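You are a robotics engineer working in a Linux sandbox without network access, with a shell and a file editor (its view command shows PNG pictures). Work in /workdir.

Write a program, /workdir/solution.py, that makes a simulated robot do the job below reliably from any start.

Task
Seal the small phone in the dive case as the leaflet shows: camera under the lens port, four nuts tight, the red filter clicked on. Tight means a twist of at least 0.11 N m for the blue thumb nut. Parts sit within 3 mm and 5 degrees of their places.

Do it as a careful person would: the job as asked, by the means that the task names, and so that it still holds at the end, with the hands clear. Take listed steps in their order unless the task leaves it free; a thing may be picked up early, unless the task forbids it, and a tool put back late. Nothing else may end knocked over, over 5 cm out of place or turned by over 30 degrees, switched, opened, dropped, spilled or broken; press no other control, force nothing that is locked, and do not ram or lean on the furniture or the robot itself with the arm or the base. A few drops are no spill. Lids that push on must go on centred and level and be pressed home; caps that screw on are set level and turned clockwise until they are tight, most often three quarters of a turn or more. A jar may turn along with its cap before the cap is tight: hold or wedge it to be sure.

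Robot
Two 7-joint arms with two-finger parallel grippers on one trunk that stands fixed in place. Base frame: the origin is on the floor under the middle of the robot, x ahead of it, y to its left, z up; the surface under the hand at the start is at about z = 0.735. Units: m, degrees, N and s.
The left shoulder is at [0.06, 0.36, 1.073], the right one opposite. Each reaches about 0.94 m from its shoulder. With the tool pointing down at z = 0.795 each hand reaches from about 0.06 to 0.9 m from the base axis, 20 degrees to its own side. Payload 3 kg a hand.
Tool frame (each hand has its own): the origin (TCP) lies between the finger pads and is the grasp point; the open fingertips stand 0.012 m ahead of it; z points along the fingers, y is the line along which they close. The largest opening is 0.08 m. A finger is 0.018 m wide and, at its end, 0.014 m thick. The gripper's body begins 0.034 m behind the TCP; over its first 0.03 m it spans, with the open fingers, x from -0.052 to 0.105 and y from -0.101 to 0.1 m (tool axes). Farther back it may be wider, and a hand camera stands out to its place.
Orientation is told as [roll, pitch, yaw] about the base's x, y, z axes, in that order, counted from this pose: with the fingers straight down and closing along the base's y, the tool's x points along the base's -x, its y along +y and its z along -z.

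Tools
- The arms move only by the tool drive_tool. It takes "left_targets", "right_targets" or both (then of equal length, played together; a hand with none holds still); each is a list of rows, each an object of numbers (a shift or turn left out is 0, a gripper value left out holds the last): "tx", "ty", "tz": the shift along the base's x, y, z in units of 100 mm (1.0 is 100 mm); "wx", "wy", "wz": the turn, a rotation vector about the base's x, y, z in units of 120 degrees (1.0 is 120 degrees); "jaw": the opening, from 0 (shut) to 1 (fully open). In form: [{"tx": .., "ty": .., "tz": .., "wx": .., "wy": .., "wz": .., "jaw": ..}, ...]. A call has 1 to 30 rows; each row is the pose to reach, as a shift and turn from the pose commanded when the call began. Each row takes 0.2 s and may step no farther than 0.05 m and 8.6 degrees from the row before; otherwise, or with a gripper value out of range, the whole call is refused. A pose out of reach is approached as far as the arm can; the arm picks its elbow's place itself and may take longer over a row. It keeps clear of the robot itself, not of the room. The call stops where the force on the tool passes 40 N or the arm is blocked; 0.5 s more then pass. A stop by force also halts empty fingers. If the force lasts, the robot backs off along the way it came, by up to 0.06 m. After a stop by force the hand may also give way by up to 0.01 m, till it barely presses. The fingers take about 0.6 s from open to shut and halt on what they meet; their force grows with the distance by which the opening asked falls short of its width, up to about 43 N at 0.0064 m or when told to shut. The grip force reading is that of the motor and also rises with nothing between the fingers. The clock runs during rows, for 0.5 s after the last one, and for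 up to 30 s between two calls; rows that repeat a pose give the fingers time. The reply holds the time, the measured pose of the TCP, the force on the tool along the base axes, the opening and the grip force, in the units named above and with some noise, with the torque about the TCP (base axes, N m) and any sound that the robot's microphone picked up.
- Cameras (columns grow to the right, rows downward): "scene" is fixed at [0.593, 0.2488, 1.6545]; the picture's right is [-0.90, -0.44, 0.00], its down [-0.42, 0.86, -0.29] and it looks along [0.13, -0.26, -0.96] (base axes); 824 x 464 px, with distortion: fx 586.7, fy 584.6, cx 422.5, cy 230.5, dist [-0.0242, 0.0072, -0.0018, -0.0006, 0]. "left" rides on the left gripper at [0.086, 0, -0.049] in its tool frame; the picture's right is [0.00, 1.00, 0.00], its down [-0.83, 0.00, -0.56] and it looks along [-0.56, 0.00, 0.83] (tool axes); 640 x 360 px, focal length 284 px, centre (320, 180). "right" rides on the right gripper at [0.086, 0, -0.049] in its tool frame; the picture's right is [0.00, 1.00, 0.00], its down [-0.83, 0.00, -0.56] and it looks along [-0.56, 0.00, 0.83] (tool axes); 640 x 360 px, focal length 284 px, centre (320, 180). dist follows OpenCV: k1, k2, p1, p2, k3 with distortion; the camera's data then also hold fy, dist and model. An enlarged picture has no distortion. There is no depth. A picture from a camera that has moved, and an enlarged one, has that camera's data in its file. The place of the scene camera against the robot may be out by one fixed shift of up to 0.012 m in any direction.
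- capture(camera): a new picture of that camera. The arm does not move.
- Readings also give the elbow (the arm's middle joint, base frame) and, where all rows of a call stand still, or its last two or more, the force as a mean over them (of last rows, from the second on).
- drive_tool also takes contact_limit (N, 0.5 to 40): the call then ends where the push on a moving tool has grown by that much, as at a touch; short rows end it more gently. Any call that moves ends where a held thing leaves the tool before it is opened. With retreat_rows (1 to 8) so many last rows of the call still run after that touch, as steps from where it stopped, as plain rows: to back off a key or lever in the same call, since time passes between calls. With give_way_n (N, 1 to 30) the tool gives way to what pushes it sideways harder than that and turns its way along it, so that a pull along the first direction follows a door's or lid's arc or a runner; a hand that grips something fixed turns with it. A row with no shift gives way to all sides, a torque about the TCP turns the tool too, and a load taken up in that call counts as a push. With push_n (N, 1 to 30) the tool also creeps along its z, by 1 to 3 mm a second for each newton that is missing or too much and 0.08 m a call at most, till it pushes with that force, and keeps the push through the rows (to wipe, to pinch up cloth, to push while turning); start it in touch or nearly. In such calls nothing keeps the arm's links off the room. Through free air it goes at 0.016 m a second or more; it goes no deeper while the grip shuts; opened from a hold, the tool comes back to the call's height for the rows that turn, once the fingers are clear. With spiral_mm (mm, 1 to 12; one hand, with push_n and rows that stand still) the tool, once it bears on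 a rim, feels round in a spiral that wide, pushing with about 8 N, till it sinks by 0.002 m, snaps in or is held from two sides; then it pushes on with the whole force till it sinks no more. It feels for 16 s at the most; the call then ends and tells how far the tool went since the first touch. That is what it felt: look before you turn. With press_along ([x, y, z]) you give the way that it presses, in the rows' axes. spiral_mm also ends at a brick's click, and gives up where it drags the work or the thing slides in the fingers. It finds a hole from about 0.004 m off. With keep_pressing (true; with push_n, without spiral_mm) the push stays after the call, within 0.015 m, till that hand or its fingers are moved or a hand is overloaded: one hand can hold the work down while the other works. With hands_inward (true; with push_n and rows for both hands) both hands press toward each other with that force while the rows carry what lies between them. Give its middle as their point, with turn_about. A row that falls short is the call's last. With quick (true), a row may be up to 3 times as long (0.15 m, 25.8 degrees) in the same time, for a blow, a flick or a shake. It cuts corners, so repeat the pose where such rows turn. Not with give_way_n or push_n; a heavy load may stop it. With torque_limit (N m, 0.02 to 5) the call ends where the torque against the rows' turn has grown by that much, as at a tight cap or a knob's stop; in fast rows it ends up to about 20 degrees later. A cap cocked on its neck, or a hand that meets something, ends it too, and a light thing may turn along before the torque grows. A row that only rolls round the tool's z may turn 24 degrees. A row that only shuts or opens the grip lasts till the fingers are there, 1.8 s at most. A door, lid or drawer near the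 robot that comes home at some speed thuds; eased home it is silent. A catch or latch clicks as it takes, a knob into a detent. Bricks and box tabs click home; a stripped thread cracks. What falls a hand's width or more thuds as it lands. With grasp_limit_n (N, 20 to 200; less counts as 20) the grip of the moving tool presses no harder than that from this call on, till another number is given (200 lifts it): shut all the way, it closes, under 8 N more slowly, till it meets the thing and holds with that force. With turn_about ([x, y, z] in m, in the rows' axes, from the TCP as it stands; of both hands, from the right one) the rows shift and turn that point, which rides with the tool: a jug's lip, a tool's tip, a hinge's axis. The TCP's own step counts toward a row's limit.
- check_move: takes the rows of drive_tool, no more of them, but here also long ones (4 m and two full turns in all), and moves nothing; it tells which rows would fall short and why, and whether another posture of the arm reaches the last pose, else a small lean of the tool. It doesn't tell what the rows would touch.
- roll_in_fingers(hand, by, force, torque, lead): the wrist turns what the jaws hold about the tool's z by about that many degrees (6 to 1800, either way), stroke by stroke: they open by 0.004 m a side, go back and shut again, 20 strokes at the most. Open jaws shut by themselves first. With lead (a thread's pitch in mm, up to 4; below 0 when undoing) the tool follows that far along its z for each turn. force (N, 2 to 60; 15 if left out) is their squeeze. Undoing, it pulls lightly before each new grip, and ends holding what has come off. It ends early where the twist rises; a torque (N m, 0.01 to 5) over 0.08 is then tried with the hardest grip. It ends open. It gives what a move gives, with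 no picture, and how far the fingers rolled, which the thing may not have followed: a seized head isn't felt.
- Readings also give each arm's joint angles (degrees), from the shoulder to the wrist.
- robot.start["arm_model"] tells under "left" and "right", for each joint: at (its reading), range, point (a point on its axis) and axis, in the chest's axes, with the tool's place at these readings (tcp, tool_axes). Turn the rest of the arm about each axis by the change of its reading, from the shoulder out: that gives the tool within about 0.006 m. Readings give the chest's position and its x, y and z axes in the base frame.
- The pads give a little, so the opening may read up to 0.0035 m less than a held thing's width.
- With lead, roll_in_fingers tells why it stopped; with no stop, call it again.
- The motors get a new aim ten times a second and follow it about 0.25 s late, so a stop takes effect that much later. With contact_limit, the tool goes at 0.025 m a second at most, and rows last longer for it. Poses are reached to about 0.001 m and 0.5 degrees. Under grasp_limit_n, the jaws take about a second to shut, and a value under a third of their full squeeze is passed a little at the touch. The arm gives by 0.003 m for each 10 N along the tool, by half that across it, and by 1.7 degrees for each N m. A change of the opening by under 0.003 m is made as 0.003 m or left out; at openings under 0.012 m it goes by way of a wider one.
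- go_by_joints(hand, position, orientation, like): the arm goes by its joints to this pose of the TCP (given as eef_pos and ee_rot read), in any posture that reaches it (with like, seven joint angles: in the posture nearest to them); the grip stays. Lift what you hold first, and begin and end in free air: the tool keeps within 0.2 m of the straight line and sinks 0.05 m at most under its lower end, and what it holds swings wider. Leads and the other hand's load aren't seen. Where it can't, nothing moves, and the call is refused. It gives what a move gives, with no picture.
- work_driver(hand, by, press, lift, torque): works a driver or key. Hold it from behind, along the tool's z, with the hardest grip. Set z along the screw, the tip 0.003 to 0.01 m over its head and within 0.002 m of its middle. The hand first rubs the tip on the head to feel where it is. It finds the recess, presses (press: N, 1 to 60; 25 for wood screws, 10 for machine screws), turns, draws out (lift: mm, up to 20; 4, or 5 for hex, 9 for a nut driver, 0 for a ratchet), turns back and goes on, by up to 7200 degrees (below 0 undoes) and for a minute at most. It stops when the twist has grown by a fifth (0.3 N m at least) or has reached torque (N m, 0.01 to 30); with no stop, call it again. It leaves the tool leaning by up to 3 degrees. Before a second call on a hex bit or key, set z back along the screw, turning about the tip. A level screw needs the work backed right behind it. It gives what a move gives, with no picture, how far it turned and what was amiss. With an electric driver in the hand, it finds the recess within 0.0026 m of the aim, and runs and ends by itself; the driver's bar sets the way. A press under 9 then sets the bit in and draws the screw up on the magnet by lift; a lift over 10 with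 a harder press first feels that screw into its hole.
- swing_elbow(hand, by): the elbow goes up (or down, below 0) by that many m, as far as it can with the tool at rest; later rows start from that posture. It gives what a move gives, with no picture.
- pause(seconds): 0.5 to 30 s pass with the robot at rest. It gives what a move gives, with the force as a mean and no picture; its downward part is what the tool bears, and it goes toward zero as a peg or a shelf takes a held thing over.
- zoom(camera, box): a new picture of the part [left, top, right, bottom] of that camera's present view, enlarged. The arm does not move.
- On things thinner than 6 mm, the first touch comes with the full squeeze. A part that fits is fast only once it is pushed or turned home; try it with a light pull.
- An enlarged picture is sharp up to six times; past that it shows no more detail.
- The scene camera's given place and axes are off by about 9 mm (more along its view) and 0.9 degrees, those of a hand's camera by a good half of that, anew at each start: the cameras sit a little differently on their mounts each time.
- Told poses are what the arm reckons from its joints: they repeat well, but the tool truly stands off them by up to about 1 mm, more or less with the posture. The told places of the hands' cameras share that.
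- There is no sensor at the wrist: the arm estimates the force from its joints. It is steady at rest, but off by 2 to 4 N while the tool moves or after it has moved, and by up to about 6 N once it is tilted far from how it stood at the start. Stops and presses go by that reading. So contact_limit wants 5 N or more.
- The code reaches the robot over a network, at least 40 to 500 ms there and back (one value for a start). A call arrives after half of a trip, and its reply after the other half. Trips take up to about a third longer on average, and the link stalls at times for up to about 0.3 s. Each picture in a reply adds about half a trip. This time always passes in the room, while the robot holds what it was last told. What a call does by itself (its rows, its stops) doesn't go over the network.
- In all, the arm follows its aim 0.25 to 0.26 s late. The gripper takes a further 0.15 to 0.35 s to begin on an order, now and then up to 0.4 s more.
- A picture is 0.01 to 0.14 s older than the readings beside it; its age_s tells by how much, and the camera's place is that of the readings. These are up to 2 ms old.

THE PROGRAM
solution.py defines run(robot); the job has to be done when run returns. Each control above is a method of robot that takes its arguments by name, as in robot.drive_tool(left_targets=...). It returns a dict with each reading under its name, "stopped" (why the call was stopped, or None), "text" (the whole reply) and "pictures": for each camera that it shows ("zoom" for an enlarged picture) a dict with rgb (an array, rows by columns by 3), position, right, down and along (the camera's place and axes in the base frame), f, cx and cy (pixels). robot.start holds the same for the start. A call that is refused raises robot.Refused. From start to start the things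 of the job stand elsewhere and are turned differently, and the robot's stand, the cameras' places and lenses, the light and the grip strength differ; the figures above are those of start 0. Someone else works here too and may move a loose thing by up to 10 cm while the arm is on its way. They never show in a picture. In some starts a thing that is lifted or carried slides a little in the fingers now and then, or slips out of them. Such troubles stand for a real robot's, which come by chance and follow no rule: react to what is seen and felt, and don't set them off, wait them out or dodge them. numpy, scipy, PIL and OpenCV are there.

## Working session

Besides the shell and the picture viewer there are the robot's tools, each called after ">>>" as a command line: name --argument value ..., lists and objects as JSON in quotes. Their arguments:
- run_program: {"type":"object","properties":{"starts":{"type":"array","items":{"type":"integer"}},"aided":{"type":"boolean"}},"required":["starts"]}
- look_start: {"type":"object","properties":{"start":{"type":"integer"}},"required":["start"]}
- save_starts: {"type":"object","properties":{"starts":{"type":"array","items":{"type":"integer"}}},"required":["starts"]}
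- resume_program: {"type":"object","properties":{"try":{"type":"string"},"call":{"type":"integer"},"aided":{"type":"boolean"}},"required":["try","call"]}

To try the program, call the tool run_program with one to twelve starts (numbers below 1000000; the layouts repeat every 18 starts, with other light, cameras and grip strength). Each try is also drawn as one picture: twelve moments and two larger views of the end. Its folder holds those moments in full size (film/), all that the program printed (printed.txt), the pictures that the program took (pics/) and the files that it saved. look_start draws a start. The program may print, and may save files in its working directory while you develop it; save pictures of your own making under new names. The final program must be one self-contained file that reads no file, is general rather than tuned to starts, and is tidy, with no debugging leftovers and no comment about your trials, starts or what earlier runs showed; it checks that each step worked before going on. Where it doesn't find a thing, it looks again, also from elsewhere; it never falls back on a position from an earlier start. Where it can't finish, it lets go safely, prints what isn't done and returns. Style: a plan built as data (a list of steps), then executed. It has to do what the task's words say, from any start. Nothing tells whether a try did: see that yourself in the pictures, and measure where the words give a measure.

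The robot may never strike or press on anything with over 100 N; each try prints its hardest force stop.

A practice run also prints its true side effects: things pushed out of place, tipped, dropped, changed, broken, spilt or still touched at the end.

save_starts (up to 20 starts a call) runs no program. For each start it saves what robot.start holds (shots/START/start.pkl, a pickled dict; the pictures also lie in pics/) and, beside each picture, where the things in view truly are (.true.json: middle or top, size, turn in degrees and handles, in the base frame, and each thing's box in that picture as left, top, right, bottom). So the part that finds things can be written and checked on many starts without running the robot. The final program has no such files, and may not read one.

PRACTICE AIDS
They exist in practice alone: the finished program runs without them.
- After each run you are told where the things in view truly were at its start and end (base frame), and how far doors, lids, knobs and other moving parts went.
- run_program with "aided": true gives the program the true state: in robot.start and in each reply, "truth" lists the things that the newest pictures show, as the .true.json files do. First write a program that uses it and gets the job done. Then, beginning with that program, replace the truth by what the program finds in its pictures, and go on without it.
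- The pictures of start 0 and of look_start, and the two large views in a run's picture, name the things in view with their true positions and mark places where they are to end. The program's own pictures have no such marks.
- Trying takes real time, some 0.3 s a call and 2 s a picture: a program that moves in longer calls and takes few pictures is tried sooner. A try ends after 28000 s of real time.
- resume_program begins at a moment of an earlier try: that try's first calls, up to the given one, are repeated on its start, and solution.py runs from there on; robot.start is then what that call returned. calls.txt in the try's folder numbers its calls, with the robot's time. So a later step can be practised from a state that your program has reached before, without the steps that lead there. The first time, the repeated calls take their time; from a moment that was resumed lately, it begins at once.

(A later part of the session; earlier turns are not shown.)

```bash
cd /workdir; head -c 29000 src/f_job.py
```

```text
# --------------------------------------------------------------------------------------- job

ATTEMPTS = 5
PROOF_TORQUE = 0.14
LOOKOUTS = [((0.55, 0.28, 1.08), 0), ((0.60, 0.05, 1.05), -5), ((0.42, 0.10, 1.08), 20)]
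# A view is the wrist's twist, the hand's pitch, and the camera's distance as a share of the usual one.
TWO_VIEWS = [(-45, -10, 1.05), (45, 0, 1.0)]
SIX_VIEWS = [(90, 10, 1.0), (45, -20, 0.85), (0, 15, 0.8), (0, -15, 1.1), (-45, 20, 0.9), (-90, 0, 1.0)]
SIGHT = turn([0, -29 * DEG, 0]) @ UP
PITCHES = np.arange(-90, 90.1, 7.5)
ANYWHERE = spread((20, 20, 20), (15, 15, 15))
LEVEL = spread((4, 4, 1), (0.15, 0.15, 2))
AS_IT_LAY = spread((3, 3, 0.03), (0.05, 0.05, 2))
IN_THE_FINGERS = spread((1.5, 0.5, 1.5), (0.3, 3, 0.5))
MOUNT = spread((5, 5, 5), (0.6, 0.6, 0.6))
Grasp = namedtuple("Grasp", "cost arm pose way width opening final")
Option = namedtuple("Option", "cost pose")


class Job:
    """The steps of the job and the skills that they are made of."""

    def __init__(self, robot):
        link = Link(robot)
        self.arms = [Arm(link, "left"), Arm(link, "right")]
        self.bench = Bench()
        self.attempt, self.random, self.case_brought = 0, np.random.default_rng(0), False

    def vary(self, scale):
        """A change to make a repeated attempt differ from the first."""
        return self.random.uniform(-1, 1, np.shape(scale)) * scale * min(self.attempt, 1)

    # Moving

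    def nearer_arm(self, thing):
        return min(self.arms, key=lambda arm: dist(arm.shoulder, thing.pose[:3, 3]))

    def cross(self, arm, goal, gap=None):
        """Rises clear of the things on the table, passes over them and comes down at a pose."""
        way = [shifted(T, UP * self.bench.rise(arm.extent(T))) if self.bench.board is not None else T
               for T in [arm.aim, *arm.path(arm.aim, goal, 0.12, 33)]]
        if dist(way[0], arm.aim) > MM:
            arm.move(way[0], step=12 * MM)
        arm.raise_elbow()
        arm.move(*way[1:], gap=gap)
        arm.raise_elbow()
        if dist(way[-1], goal) > 0.1 * MM:
            arm.move(goal, step=12 * MM)

    def go_home(self, arm):
        self.cross(arm, arm.home)
        arm.rest()

    def make_way(self, arm):
        for other in self.arms:
            if other is not arm and dist(other.aim, other.home) > 0.03:
                self.go_home(other)

    def travel(self, arm, goal, gap=None):
        self.make_way(arm)
        self.cross(arm, goal, gap)

    # Looking

    def survey(self):
        shots = []
        for arm, ((x, y, z), pitch) in product(self.arms, LOOKOUTS):
            where = np.array([x, y * arm.sign, z]) + self.vary([0.05, 0.05, 0.04])
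            self.travel(arm, tool(where, self.vary(20)) @ pitched(pitch), 15 * MM)
            shots.append(arm.look())
        self.bench.note(shots)

    def viewpoint(self, arm, thing, twist, pitch, share):
        """A tool pose from which the camera sees a thing, leaning toward the shoulder as far as it must."""
        target = thing.body.mean(0)
        distance = share * (0.14 + 0.36 * np.ptp(thing.kind.body[:, 0]))
        yaw = arm.easy_yaw(thing.pose) + twist * arm.sign + self.vary(20)
        axis = unit(np.cross(UP, arm.shoulder - target))
        options = []
        for lean, back in product(range(0, 61, 6), (1, 1.25, 1.6, 2)):
            T = tool(target, yaw, axis * lean * DEG) @ pitched(pitch + self.vary(4))
            T = T @ pose(-CAMERA[:3, 3] - back * distance * SIGHT)
            options.append(Option(2 * arm.strain(T) + lean / 20 + 4 * (back - 1), T))
        for option in islice(cheapest(options, lambda o: self.bench.rise(arm.extent(o.pose)) / (5 * MM)), 6):
            if arm.can_reach(option.pose):
                return option.pose
        return None

    def look(self, arm, thing, margin):
        """A picture of a thing, in which what may stand before it is masked."""
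        shot = arm.look(thing.body, margin)
        for other in self.bench.things:
            on_top = thing is self.bench.case and other.seated is not None and other.kind is not PHONE
            if on_top or other is arm.load and other is not thing:
                for shape in other.kind.opaque:
                    shot.hide(place(other.pose, shape))
        return shot

    def pictures(self, arm, views, *things):
        """For each thing its pictures from several views, which are aimed at the first."""
        self.make_way(arm)
        shots = []
        for view in views:
            goal = self.viewpoint(arm, things[0], *view)
            if goal is not None:
                self.cross(arm, goal)
                shots.append([self.look(arm, thing, 20 * MM) for thing in things])
        if len(shots) < 2:
            raise Setback(f"the {arm.side} camera cannot get to see the {things[0].kind.name}")
        return list(zip(*shots))

    def accept(self, thing, fit):
        if fit.quality < 0.5:
            self.bench.misses.append(thing.pose)
            raise Setback(f"the {thing.kind.name} is not seen where it should be")
        thing.pose = fit.pose

    def locate(self, thing, arm):
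        shots, = self.pictures(arm, TWO_VIEWS, thing)
        self.accept(thing, find_part(shots, thing.kind, thing.pose, ANYWHERE))
        thing.pose = levelled(thing.pose, 8 if thing.kind.round else 2)

    def glance(self, thing, arm, spreads):
        """Corrects a thing's pose by a picture from where the hand stands."""
        shot = self.look(arm, thing, 8 * MM)
        self.accept(thing, fit_edges([shot], thing.kind.edges, thing.pose, spreads, 5 * MM))

    def measure(self, thing, arm):
        """A part's pose in the housing's frame."""
        case = self.bench.case
        if thing.seated is not None:
            thing.pose = case.pose @ thing.seated
        close, wide = self.pictures(arm, TWO_VIEWS, thing, case)
        self.accept(case, fit_edges(wide, CASE_RIM, case.pose, LEVEL, 8 * MM))
        self.accept(thing, find_part(close, thing.kind, thing.pose, ANYWHERE))
        case.pose = levelled(case.pose, 2)
        return inverse(case.pose) @ thing.pose

    def calibrate(self):
        """Finds how each camera sits on its mount, and the table's height, from views round the housing."""
        case = self.bench.case
        for arm in sorted(self.arms, key=lambda arm: -arm.sign * case.pose[1, 3]):
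            shots, = self.pictures(arm, SIX_VIEWS, case)
            fit = find_part(shots, case.kind, case.pose, np.r_[ANYWHERE, MOUNT])
            self.accept(case, fit)
            case.pose, arm.mount = levelled(case.pose, 2), fit.mount
            surface = self.bench.support(case.pose[None, :3, 3])
            if surface and tilt_of(case.pose) < 0.1:
                self.bench.table += 0.6 * (case.pose[2, 3] - surface)

    # Handling

    def grasps(self, thing, seat):
        """The ways to grasp a thing. Those that cannot take it straight to its seat cost more."""
        kind = thing.kind
        for arm, grip, pitch in product(self.arms, kind.grips, PITCHES):
            T = thing.pose @ grip.frame @ pitched(pitch)
            if T[2, 2] > -0.6:
                continue
            onward = arm.strain(self.seat_pose(seat) @ grip.frame) if seat and not kind.round else 0.0
            final = grip.final and pitch == 0 and onward < np.inf
            cost = (grip.cost + 0.5 * (arm is not self.nearer_arm(thing)) + tilt_of(T) / 60 + self.vary(0.7)
                    + (onward if final else 5 + abs(pitch) / 90 + abs(pitch - np.clip(pitch, -22.5, 45)) / 15))
            down = UP if final else unit(T[2, :3] * [-1, 0, -1])
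            for rank, bite in enumerate(kind.bites):
                G = T @ pose(-down * (TIP * down[2] + 9 * MM * abs(down[0]) - bite * MM))
                strain = arm.strain(G)
                for play, risk in ((12, 0.0), (7, 1.0), (3.5, 2.5)):
                    yield Grasp(cost + strain + 0.9 * rank + risk, arm, G, G[:3, :3] @ down,
                                grip.width, grip.width + play * MM, final)

    def pick_up(self, thing, seat=None):
        """Finds a thing exactly, grasps it and lifts it; gives the grasp."""
        self.locate(thing, self.nearer_arm(thing))
        if any(apart(thing.pose, other.pose) < 9 * MM and other.kind is thing.kind
               for other in self.bench.assembled.values()):
            self.bench.misses.append(thing.pose)
            raise Setback(f"that {thing.kind.name} is already in place")
        options = cheapest(list(self.grasps(thing, seat)), lambda g: self.bench.hazard(g.pose, g.opening))
        for grasp in islice(options, 40):
            arm, above = grasp.arm, shifted(grasp.pose, -grasp.way * 35 * MM)
            self.make_way(arm)
            if arm.can_reach(above, grasp.pose):
                break
        else:
            raise Setback(f"no hand can grasp the {thing.kind.name}")
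        held = inverse(grasp.pose) @ thing.pose
        self.cross(arm, above, grasp.opening)
        self.glance(thing, arm, AS_IT_LAY if thing.kind.round else LEVEL)
        goal = (shifted(grasp.pose, thing.pose[:3, 3] - place(grasp.pose, held[:3, 3])) if thing.kind.round
                else thing.pose @ inverse(held))
        arm.settle(shifted(goal, -grasp.way * 16 * MM))
        if arm.feel(grasp.way * 16 * MM, 8) > 2 * MM:
            raise Setback(f"the fingers met something on the way to the {thing.kind.name}")
        held[:3, 3] += place(inverse(arm.tcp), goal[:3, 3]) * [1, 0, 1]
        arm.jaws(0)
        if arm.gap < 5 * MM or grasp.final and not -4.5 * MM < arm.gap - grasp.width < 2 * MM:
            arm.jaws(grasp.opening)
            raise Setback(f"the fingers did not close squarely on the {thing.kind.name}")
        arm.load, arm.held = thing, pose(held[:3, 3], TOOL_DOWN) if grasp.final and thing.kind.round else held
        arm.move(shifted(arm.aim, -grasp.way * 20 * MM), step=6 * MM)
        return grasp

    def places(self, arm):
        """The tool poses at which the load would stand on a surface, as upright as the hand allows."""
        thing, bench = arm.load, self.bench
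        lowest = {pitch: arm.extent(tool() @ pitched(pitch))[:, 2] for pitch in PITCHES}
        pitch = min((pitch for pitch, z in lowest.items() if z[:len(HAND)].min() > z[len(HAND):].min() + 3 * MM),
                    key=lambda pitch: tilt_of(tool() @ pitched(pitch) @ arm.held) + abs(pitch) / 20)
        for spot, yaw in product(bench.spots(), range(0, 360, 30)):
            T = tool(spot, yaw) @ pitched(pitch)
            T = shifted(T, (spot - place(T, arm.held[:3, 3])) * [1, 1, 0])
            surface = bench.support(place(T @ arm.held, thing.kind.body * (2 if thing.kind.round else 1)))
            if surface:
                T[2, 3] = surface - lowest[pitch].min()
                handy = dist(spot[:2], (0.42, 0) if thing is bench.case else (0.55, 0.1 * arm.sign)) / 0.1
                crosswise = 0 if thing.kind.round else 4 * abs((T @ arm.held)[1, 0])
                yield Option(arm.strain(T) + handy + crosswise + self.vary(0.3), T)

    def put_down(self, arm):
        thing = arm.load
        opening = min(arm.gap + 12 * MM, WIDEST)

        def crowding(option):
            room = self.bench.room(thing, option.pose @ arm.held)
            return np.inf if room < 10 * MM else (3 * np.exp(-room / (15 * MM))
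                                                  + self.bench.hazard(shifted(option.pose, UP * 2 * MM), opening, thing))

        self.make_way(arm)
        goal = next((option.pose for option in islice(cheapest(list(self.places(arm)), crowding), 40)
                     if arm.can_reach(shifted(option.pose, UP * CRUISE), option.pose)), None)
        if goal is None:
            raise Setback(f"there is no place to put the {thing.kind.name} down")
        self.cross(arm, shifted(goal, UP * 20 * MM))
        arm.feel(-UP * 24 * MM, 7)
        self.release(arm, opening)
        thing.pose = level((goal @ arm.held)[:3, 3], yaw_of(thing.pose))

    def release(self, arm, opening):
        arm.load = None
        arm.jaws(opening)
        arm.move(shifted(arm.aim, UP * 25 * MM), step=6 * MM)

    def let_go(self):
        """Puts down what the hands hold and draws them back."""
        for arm in sorted(self.arms, key=lambda arm: arm.load is not None):
            try:
                if arm.load:
                    self.put_down(arm)
            except Setback:
                if arm.load:
                    arm.feel(-UP * (arm.extent(arm.aim)[:, 2].min() - self.bench.table + 4 * MM), 7)
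                    self.release(arm, min(arm.gap + 6 * MM, WIDEST))
            self.go_home(arm)

    def recover(self):
        self.let_go()
        self.survey()
        if self.case_brought:
            self.bring_case()

    # Assembling

    def bring_case(self):
        """Sees to it that the housing stands level where both hands reach its studs."""
        case = self.bench.case
        self.locate(case, self.nearer_arm(case))
        studs = place(case.pose, [seat.place for seat in NUT_SEATS] * np.array(MM))
        if tilt_of(case.pose) > 0.1 or any(arm.stretch(tool(stud)) > 0.65 for arm, stud in product(self.arms, studs)):
            self.put_down(self.pick_up(case).arm)
            self.locate(case, self.nearer_arm(case))
        self.case_brought = True

    def seat_pose(self, seat):
        """Where a part belongs. The filter belongs on the lid's port, wherever the lid sits."""
        offset = self.bench.assembled["lid"].seated[:3, 3] * [1, 1, 0] if seat is FILTER_SEAT else 0
        return self.bench.case.pose @ pose(np.array(seat.place) * MM + offset)

    def fetch(self, seat):
        """Gets a seat's part into a final grip, laying it down better first if need be; gives the arm."""
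        thing = self.bench.choose(seat.kind)
        for _ in range(4):
            grasp = self.pick_up(thing, seat)
            if grasp.final:
                return grasp.arm
            self.put_down(grasp.arm)
        raise Setback(f"the {seat.kind.name} does not come to lie where it can be taken well")

    def insert(self, seat):
        """Puts a part in its seat and checks that it sits there."""
        bench, arm = self.bench, self.fetch(seat)
        thing = arm.load

        def goal(yaw, height=0.0):
            return self.seat_pose(seat) @ level(UP * height * MM, yaw) @ inverse(arm.held)

        yaw = min(range(0, 360, 15) if seat.kind.round else [0],
                  key=lambda yaw: arm.strain(goal(yaw)) + bench.hazard(goal(yaw), seat.opening * MM, thing)
                  + dist(place(goal(yaw), CAMERA[:3, 3]), bench.case.pose[:3, 3]) / -0.1)
        self.travel(arm, goal(yaw, seat.hover))
        self.glance(thing, arm, IN_THE_FINGERS)
        arm.held = inverse(arm.tcp) @ thing.pose
        self.glance(bench.case, arm, LEVEL)
        if tilt_of(goal(yaw)) > 8:
            raise Setback(f"the {thing.kind.name} has turned in the fingers")
        arm.settle(goal(yaw, seat.depth + 4))
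        arm.feel(-UP * (seat.depth + 6) * MM, 7)
        for search in ({}, {"spiral_mm": 3}):
            if (arm.tcp - goal(yaw))[2, 3] > 2 * MM:
                arm.press(8, **search)
        if (arm.tcp - goal(yaw))[2, 3] > 0.7 * seat.depth * MM:
            raise Setback(f"the {thing.kind.name} does not go in")
        self.release(arm, seat.opening * MM)
        thing.pose = self.seat_pose(seat)
        seated = self.measure(thing, arm)
        if not self.sits(seated, seat):
            raise Setback(f"the {thing.kind.name} does not sit in its place")
        bench.loose.remove(thing)
        thing.seated, bench.assembled[seat.name] = seated, thing
        bench.case.kind = CLOSED_CASE if "lid" in bench.assembled else FILLED_CASE

    def sits(self, seated, seat):
        x, y, z = seated[:3, 3] / MM - seat.place
        return (np.hypot(x, y) < 2.5 and z < 1.5
                and (tilt_of(seated) < 10 if seat.kind.round else tilt_of(seated) < 2 and abs(yaw_of(seated)) < 3))

    def nut_grip(self, seat, yaw):
        """The tool pose at which the fingers straddle a nut on its stud."""
        x, y, _ = np.array(seat.place) * MM
        z = max(self.bench.assembled[seat.name].seated[2, 3], NUT_DOWN * MM) + TIP - NUT.bites[0] * MM
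        return tool(place(self.bench.case.pose, [x, y, z]), yaw)

    def aim_at_nut(self, arm, seat, yaw):
        """Goes above a nut on its stud; gives the exact pose to grip it."""
        self.travel(arm, shifted(self.nut_grip(seat, yaw), UP * seat.hover * MM), seat.opening * MM)
        self.glance(self.bench.case, arm, LEVEL)
        return self.nut_grip(seat, yaw)

    def straddle(self, arm, goal):
        arm.settle(shifted(goal, UP * 14 * MM))
        if arm.feel(-UP * 14 * MM, 8) > 2 * MM:
            raise Setback("the fingers met something on the way to a nut")

    def screw_down(self, seat):
        """Spins a nut down its stud, with a grip too light to turn the housing along."""
        nut = self.bench.assembled[seat.name]
        arm = self.nearer_arm(nut)
        for _ in range(7):
            self.straddle(arm, self.aim_at_nut(arm, seat, arm.easy_yaw(nut.pose) + 70))
            rolled, met = arm.roll(760, 10, 0.08, THREAD)
            nut.seated = shifted(nut.seated, -UP * rolled / 360 * THREAD * MM)
            if met or nut.seated[2, 3] < NUT_DOWN * MM:
                nut.seated = self.measure(nut, arm)
                if nut.seated[2, 3] < (NUT_DOWN + 0.6) * MM:
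                    return
        raise Setback("the nut does not go down")

    def tighten(self, *seats):
        """Tightens two opposite nuts, one with each hand. Meanwhile the other hand leans out of the
        way and cages the other nut between its fingers, so that the housing cannot turn along."""
        seats = sorted(seats, key=lambda seat: -self.seat_pose(seat)[1, 3])
        dx, dy = (self.seat_pose(seats[0]) - self.seat_pose(seats[1]))[:2, 3]
        yaws = np.arctan2(dy, dx) / DEG + np.array([180, 0])
        goals = [self.aim_at_nut(*entry) for entry in zip(self.arms, seats, yaws)]
        cages = [shifted(backed(backed(goal, -TIP) @ pitched(-22), TIP), UP * 3.4 * MM) for goal in goals]
        doors = [shifted(cage, [0, 0.13 * arm.sign, 0.06]) for arm, cage in zip(self.arms, cages)]
        for arm, cage, door in list(zip(self.arms, cages, doors))[::-1]:
            if arm is self.arms[0]:
                self.cross(arm, door)
            self.cross(arm, shifted(cage, UP * 25 * MM))
            self.straddle(arm, cage)
        for arm, other, goal, cage in zip(self.arms, self.arms[::-1], goals, cages):
            other.jaws(21 * MM)
            arm.move(goal, step=4 * MM, gap=28 * MM)
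            self.twist(arm, goal)
            arm.move(goal, cage, step=4 * MM, gap=28 * MM)
        for arm, cage, door in zip(self.arms, cages, doors):
            arm.move(shifted(cage, UP * 25 * MM), step=8 * MM, gap=28 * MM)
            arm.move(door)

    def twist(self, arm, goal):
        """Turns a nut until it has stood the proof torque three times running. Between the proofs
        it gets a firm stroke, with a grip that slips before the thread can come to harm."""
        start, proofs = goal @ level(yaw=-22), 0
        for _ in range(14):
            arm.settle(start)
            proofs = proofs + 1 if arm.roll(45, 60, PROOF_TORQUE, THREAD)[1] else 0
            if proofs == 3:
                return
            arm.settle(start)
            arm.jaws(0, grasp_limit_n=26)
            arm.move(arm.aim @ level(yaw=45))
            arm.jaws(26 * MM)
        raise Setback("the nut does not get tight")

    def click(self, seat):
        """Presses on the filter with the closed fingertips until it clicks."""
        thing = self.bench.assembled[seat.name]
        arm = self.nearer_arm(thing)
        top = thing.seated[:3, 3] + UP * (thing.kind.body[:, 2].max() + TIP)
        self.travel(arm, tool(place(self.bench.case.pose, top + UP * seat.hover * MM), arm.easy_yaw(thing.pose)), 0)
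        self.glance(self.bench.case, arm, LEVEL)
        arm.settle(tool(place(self.bench.case.pose, top + UP * 6 * MM), arm.easy_yaw(thing.pose)))
        arm.feel(-UP * 10 * MM, 7)
        clicked = any(arm.press(force) for force in (15, 20, 25, 30))
        arm.move(shifted(arm.aim, UP * 25 * MM), step=6 * MM)
        thing.seated = self.measure(thing, arm)
        if not self.sits(thing.seated, seat) or not clicked and thing.seated[2, 3] > (FILTER_DOWN + 0.6) * MM:
            raise Setback("the filter does not click on")


Step = namedtuple("Step", "task action arguments")
PLAN = [
    Step("find the housing", Job.survey, ()),
    Step("calibrate the cameras", Job.calibrate, ()),
    Step("find the parts", Job.survey, ()),
    Step("bring the housing within reach of both hands", Job.bring_case, ()),
    Step("calibrate the cameras at the place of work", Job.calibrate, ()),
    Step("lay the phone in, camera at the port's end", Job.insert, [PHONE_SEAT]),
    Step("put the lid on, port over the camera", Job.insert, [LID_SEAT]),
    *[step for seat in NUT_SEATS for step in (Step(f"set {seat.name} on its stud", Job.insert, [seat]),
                                              Step(f"screw {seat.name} down", Job.screw_down, [seat]))],
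    Step("tighten nuts 1 and 2", Job.tighten, NUT_SEATS[:2]),
    Step("tighten nuts 3 and 4", Job.tighten, NUT_SEATS[2:]),
    Step("set the filter on the port", Job.insert, [FILTER_SEAT]),
    Step("click the filter on", Job.click, [FILTER_SEAT]),
    Step("draw the hands back", Job.let_go, ()),
]


def carry_out(job, step):
    """Does a step, looking over the table anew after each setback; tells whether it worked."""
    for job.attempt in range(ATTEMPTS):
        try:
            if job.attempt:
                job.recover()
            step.action(job, *step.arguments)
            return True
        except Setback as setback:
            print(f"Setback at '{step.task}': {setback}")
    return False


def run(robot):
    job = Job(robot)
    for k, step in enumerate(PLAN):
        if not carry_out(job, step):
            try:
                job.let_go()
            except Setback as setback:
                print(f"The hands are not clear: {setback}")
            print("Not done: " + "; ".join(step.task for step in PLAN[k:]))
            return
    print("Done: the phone is sealed in, four nuts are tight and the filter is clicked on.")
```

```bash
cd /workdir; cat w/log.py w/build.py w/ed.py; ls runs/026_start7; wc runs/026_*/printed.txt
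```

```text
# ---- dev logging
import pickle, time, functools, base64, traceback
np.set_printoptions(suppress=True, linewidth=200)
_L={}
def show(T): return f'{(T[:3,3]*1e3).round(1)} yaw {yaw_of(T):.1f} tilt {tilt_of(T):.1f}'
def P(*a): print(f"[{_L['link'].readings.get('time_s',0):7.1f} c{_L['n']} p{_L['pic']}]",*a,flush=True)
def hook(cls,name):
    def deco(f):
        old=getattr(cls,name)
        setattr(cls,name,lambda *a,**k:f(old,*a,**k)); return f
    return deco
@hook(Link,'call')
def _(old,self,control,**k):
    _L['link']=self; _L['n']+=1
    r=old(self,control,**k)
    if r.get('pictures'): _L['pic']+=len(r['pictures'])
    if 'truth' in r: _L['truth']=r['truth']
    if control=='check_move':
        if 'fall short' in r['text']: P('   check:',r['text'][:200])
    else:
        ex=[l[:130] for l in r['text'].split('\n') if l.startswith(('stopped','heard','fingers rolled','strokes','since','spiral','felt')) and 'as much as was asked' not in l or 'out of reach' in l or 'spiral_mm' in k and not l.startswith(('left_','right_','time_s','chest'))]
        if ex and control!='swing_elbow': P('  ',control,ex)
    return r
@hook(Arm,'feel')
def _(old,self,shift,force):
    s=old(self,shift,force); P(f'   feel {self.side} {np.linalg.norm(shift)*1e3:.1f} short {s*1e3:.1f} F',self.reading('ft_force'),'gap',self.gap); return s
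@hook(Arm,'press')
def _(old,self,force,**k):
    a=self.tcp; s=old(self,force,**k); P(f'   press {force} {k} moved',((self.tcp-a)[:3,3]*1e3).round(1),s); return s
@hook(Job,'accept')
def _(old,self,thing,fit):
    P(f'  fit {thing.kind.name} q {fit.quality:.2f}',show(fit.pose),'| d',((fit.pose-thing.pose)[:3,3]*1e3).round(1), (np.r_[fit.mount[:3]*1e3,fit.mount[3:]/DEG].round(2) if _L.get('cal') and fit.mount is not None else ''))
    return old(self,thing,fit)
@hook(Job,'measure')
def _(old,self,thing,arm):
    s=old(self,thing,arm); P('  measured',thing.kind.name,show(s)); return s
@hook(Job,'pick_up')
def _(old,self,thing,seat=None):
    g=old(self,thing,seat); a=g.arm
    P(f'  grasp {thing.kind.name} {a.side} cost {g.cost:.1f} final {g.final} lean {tilt_of(g.pose):.0f} yaw {a.attitude(g.pose)[1]:.0f} stretch {a.stretch(g.pose):.3f} open {g.opening*1e3:.0f} gap {a.gap*1e3:.1f} grip',a.reading('grip_force'),'held',(a.held[:3,3]*1e3).round(1),f'{tilt_of(a.held):.0f}'); return g
@hook(Job,'put_down')
def _(old,self,arm):
    t=arm.load; old(self,arm); P('  put',t.kind.name,show(t.pose),f'lean {tilt_of(arm.aim):.0f}')
@hook(Bench,'note')
def _(old,self,shots):
    try: old(self,shots)
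    finally:
        if self.case: P('  board',show(self.board),'|','; '.join(f'{t.kind.name} {(t.pose[:2,3]*1e3).round()}' for t in self.things))
@hook(Arm,'rest')
def _(old,self):
    q=self.reading('joint angles'); a=self.tcp; old(self)
    if abs(q[2])>25: P('   rest',self.side,q,'->',self.reading('joint angles'),round(dist(a[:3,3],self.tcp[:3,3])*1e3,1))
@hook(Arm,'raise_elbow')
def _(old,self):
    q=self.reading('joint angles'); e=self.reading('elbow'); old(self)
    if abs(q[2])>30: P('   elbow',self.side,q[:3],e,'->',self.reading('joint angles')[:3],self.reading('elbow'))
import zlib
_FITS=[]
@hook(Shot,'__init__')
def _(old,self,picture,arm):
    old(self,picture,arm); self.n=_L['pic']
def _rec(f):
    def g(shots,*a):
        _L['depth']=_L.get('depth',0)+1
        try: r=f(shots,*a)
        finally: _L['depth']-=1
        if not _L['depth']:
            b=[x.name if isinstance(x,Kind) else [tuple(e) for e in x] if isinstance(x,list) else x for x in a]
            pickle.dump((f.__name__,_L['n'],[(s.n,s.mount,zlib.compress(s.blind.tobytes())) for s in shots],b,tuple(r)),open('fits.pkl','ab'))
        return r
    return g
fit_edges=_rec(fit_edges); find_part=_rec(find_part)
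_fb=find_board
def find_board(shots,z):
    f=_fb(shots,z); P(f'  board q {f.quality:.2f}'); return f
def _state(job):
    b=job.bench; t=lambda t:(t.kind.name,t.pose,t.seated)
    return dict(mount=[a.mount for a in job.arms],table=b.table,board=b.board,case=t(b.case) if b.case else None,loose=[t(x) for x in b.loose],assembled={k:t(x) for k,x in b.assembled.items()},brought=job.case_brought,shoulder=[a.shoulder for a in job.arms])
def _restore(job,s):
    K={k.name:k for k in (CASE,PHONE,LID,NUT,FILTER)}; b=job.bench
    def t(e):
        x=Thing(K[e[0]],e[1]); x.seated=e[2]; return x
    for a,m in zip(job.arms,s['mount']): a.mount=m
    b.table,b.board,b.case,b.loose,b.assembled,job.case_brought=s['table'],s['board'],t(s['case']),[t(e) for e in s['loose']],{k:t(e) for k,e in s['assembled'].items()},s['brought']
    if b.assembled: b.case.kind=CLOSED_CASE if 'lid' in b.assembled else FILLED_CASE
_co=carry_out
def carry_out(job,step):
    k=[s.task for s in PLAN].index(step.task); _L.setdefault('link',job.arms[0].link)
    if RESUME:
        if k<RESUME[0]: return True
        if k==RESUME[0]: _restore(job,pickle.loads(base64.b64decode(RESUME[1])))
    if k>=STOP: return True
    _L['cal']='calibrate' in step.task
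    P(f'== {k} {step.task}  (real {time.time()-_L["t0"]:.0f} s, table {job.bench.table*1e3:.1f})')
    pickle.dump(_state(job),open(f'state{k}.pkl','wb'))
    return _co(job,step)
_run=run
def run(robot):
    _L.update(n=0,pic=0,t0=time.time())
    robot.start.setdefault("arm_model",{s:{"point":[[0.06,0.36*k,0]]} for s,k in (("left",1),("right",-1))})
    _run(robot); P(f'end real {time.time()-_L["t0"]:.0f} s')
RESUME=None; STOP=99
"""build.py [final] [stop=K] [resume=RUN:K] [extra=file]"""
import sys,glob,base64,re
s=''.join(open(f).read() for f in sorted(glob.glob('/workdir/src/*.py')))
o=dict(a.split('=') if '=' in a else (a,1) for a in sys.argv[1:])
if 'final' not in o:
    s+=open('/workdir/w/log.py').read()
    if 'stop' in o: s+=f"STOP={o['stop']}\n"
    if 'resume' in o:
        r,k=o['resume'].split(':'); d=glob.glob(f'/workdir/runs/{r}*')[0]
        s+=f"RESUME=({k},{base64.b64encode(open(f'{d}/state{k}.pkl','rb').read())!r})\n"
        print(d,[l for l in open(d+'/printed.txt') if f'== {k} ' in l])
    if 'extra' in o: s+=open(o['extra']).read()
open('/workdir/solution.py','w').write(s)
compile(s,'solution.py','exec')
def sub(f,a,b):
    s=open(f).read(); assert s.count(a)==1,(f,a,s.count(a)); open(f,'w').write(s.replace(a,b))
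G='src/a_geo.py';J='src/f_job.py';B='src/e_bench.py';S='src/b_shapes.py';V='src/c_vision.py';A='src/d_arm.py';LOG='w/log.py'
calls.txt
film
film.png
fits.pkl
pics
printed.txt
solution.py
state0.pkl
state1.pkl
state10.pkl
state11.pkl
state12.pkl
state13.pkl
state14.pkl
state15.pkl
state2.pkl
state3.pkl
state4.pkl
state5.pkl
state6.pkl
state7.pkl
state8.pkl
state9.pkl
   242   4677  24495 runs/026_start0/printed.txt
   237   5096  26047 runs/026_start1/printed.txt
   227   4276  22235 runs/026_start12/printed.txt
   219   4324  22214 runs/026_start15/printed.txt
   199   3893  20036 runs/026_start2/printed.txt
   207   4075  20824 runs/026_start5/printed.txt
   227   4429  23104 runs/026_start7/printed.txt
   245   4896  25458 runs/026_start9/printed.txt
  1803  35666 184413 total
```

```bash
cd /workdir; for s in 0 12 1 2 5 7 9 15; do echo == $s; grep -n -i "setback\|Not done\|Done" runs/026_start$s/printed.txt | cut -c1-260; done
```

```text
== 0
197:Setback at 'tighten nuts 3 and 4': the right arm stopped: stopped in row 4 (right hand): the arm was blocked (forearm on something outside); the commanded pose is now the measured one
241:Done: the phone is sealed in, four nuts are tight and the filter is clicked on.
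== 12
3:Setback at 'find the housing': the housing is not to be seen
5:Setback at 'find the housing': the housing is not to be seen
40:Setback at 'put the lid on, port over the camera': the lid is not seen where it should be
226:Done: the phone is sealed in, four nuts are tight and the filter is clicked on.
== 1
156:Setback at 'screw nut 4 down': the right camera cannot get to see the nut
169:Setback at 'screw nut 4 down': the right camera cannot get to see the nut
182:Setback at 'screw nut 4 down': the right camera cannot get to see the nut
195:Setback at 'screw nut 4 down': the right camera cannot get to see the nut
220:Setback at 'tighten nuts 3 and 4': the right arm stopped: out of reach
223:Setback at 'tighten nuts 3 and 4': the right arm stopped: out of reach
226:Setback at 'tighten nuts 3 and 4': the right arm stopped: out of reach
229:Setback at 'tighten nuts 3 and 4': the right arm stopped: out of reach
232:Setback at 'tighten nuts 3 and 4': the right arm stopped: out of reach
236:Not done: tighten nuts 3 and 4; set the filter on the port; click the filter on; draw the hands back
== 2
182:Setback at 'tighten nuts 1 and 2': the right arm stopped: out of reach
185:Setback at 'tighten nuts 1 and 2': the right arm stopped: out of reach
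188:Setback at 'tighten nuts 1 and 2': the right arm stopped: out of reach
191:Setback at 'tighten nuts 1 and 2': the right arm stopped: out of reach
194:Setback at 'tighten nuts 1 and 2': the right arm stopped: out of reach
198:Not done: tighten nuts 1 and 2; tighten nuts 3 and 4; set the filter on the port; click the filter on; draw the hands back
== 5
18:Setback at 'bring the housing within reach of both hands': the housing slipped out of the fingers
22:Setback at 'bring the housing within reach of both hands': the housing is not seen where it should be
190:Setback at 'tighten nuts 3 and 4': the right arm stopped: out of reach
193:Setback at 'tighten nuts 3 and 4': the right arm stopped: out of reach
196:Setback at 'tighten nuts 3 and 4': the right arm stopped: out of reach
199:Setback at 'tighten nuts 3 and 4': the right arm stopped: out of reach
202:Setback at 'tighten nuts 3 and 4': the right arm stopped: out of reach
206:Not done: tighten nuts 3 and 4; set the filter on the port; click the filter on; draw the hands back
== 7
19:Setback at 'bring the housing within reach of both hands': the housing slipped out of the fingers
23:Setback at 'bring the housing within reach of both hands': the housing is not seen where it should be
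161:Setback at 'set nut 4 on its stud': no loose nut is to be seen
209:Setback at 'tighten nuts 1 and 2': the right arm stopped: out of reach
213:Setback at 'tighten nuts 1 and 2': the right arm stopped: out of reach
216:Setback at 'tighten nuts 1 and 2': the right arm stopped: out of reach
219:Setback at 'tighten nuts 1 and 2': the right arm stopped: out of reach
222:Setback at 'tighten nuts 1 and 2': the right arm stopped: out of reach
226:Not done: tighten nuts 1 and 2; tighten nuts 3 and 4; set the filter on the port; click the filter on; draw the hands back
== 9
30:Setback at 'lay the phone in, camera at the port's end': the phone is not seen where it should be
36:Setback at 'lay the phone in, camera at the port's end': the phone is not seen where it should be
57:Setback at 'put the lid on, port over the camera': the lid slipped out of the fingers
100:Setback at 'set nut 2 on its stud': the nut is not seen where it should be
138:Setback at 'set nut 3 on its stud': the nut slipped out of the fingers
173:Setback at 'set nut 4 on its stud': the nut slipped out of the fingers
227:Setback at 'tighten nuts 3 and 4': the right arm stopped: out of reach
231:Setback at 'tighten nuts 3 and 4': the right arm stopped: out of reach
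234:Setback at 'tighten nuts 3 and 4': the right arm stopped: out of reach
237:Setback at 'tighten nuts 3 and 4': the right arm stopped: out of reach
240:Setback at 'tighten nuts 3 and 4': the right arm stopped: out of reach
244:Not done: tighten nuts 3 and 4; set the filter on the port; click the filter on; draw the hands back
== 15
52:Setback at 'put the lid on, port over the camera': the lid slipped out of the fingers
61:Setback at 'put the lid on, port over the camera': the lid is not seen where it should be
201:Setback at 'tighten nuts 1 and 2': the right arm stopped: out of reach
205:Setback at 'tighten nuts 1 and 2': the right arm stopped: out of reach
208:Setback at 'tighten nuts 1 and 2': the right arm stopped: out of reach
211:Setback at 'tighten nuts 1 and 2': the right arm stopped: out of reach
214:Setback at 'tighten nuts 1 and 2': the right arm stopped: out of reach
218:Not done: tighten nuts 1 and 2; tighten nuts 3 and 4; set the filter on the port; click the filter on; draw the hands back
```

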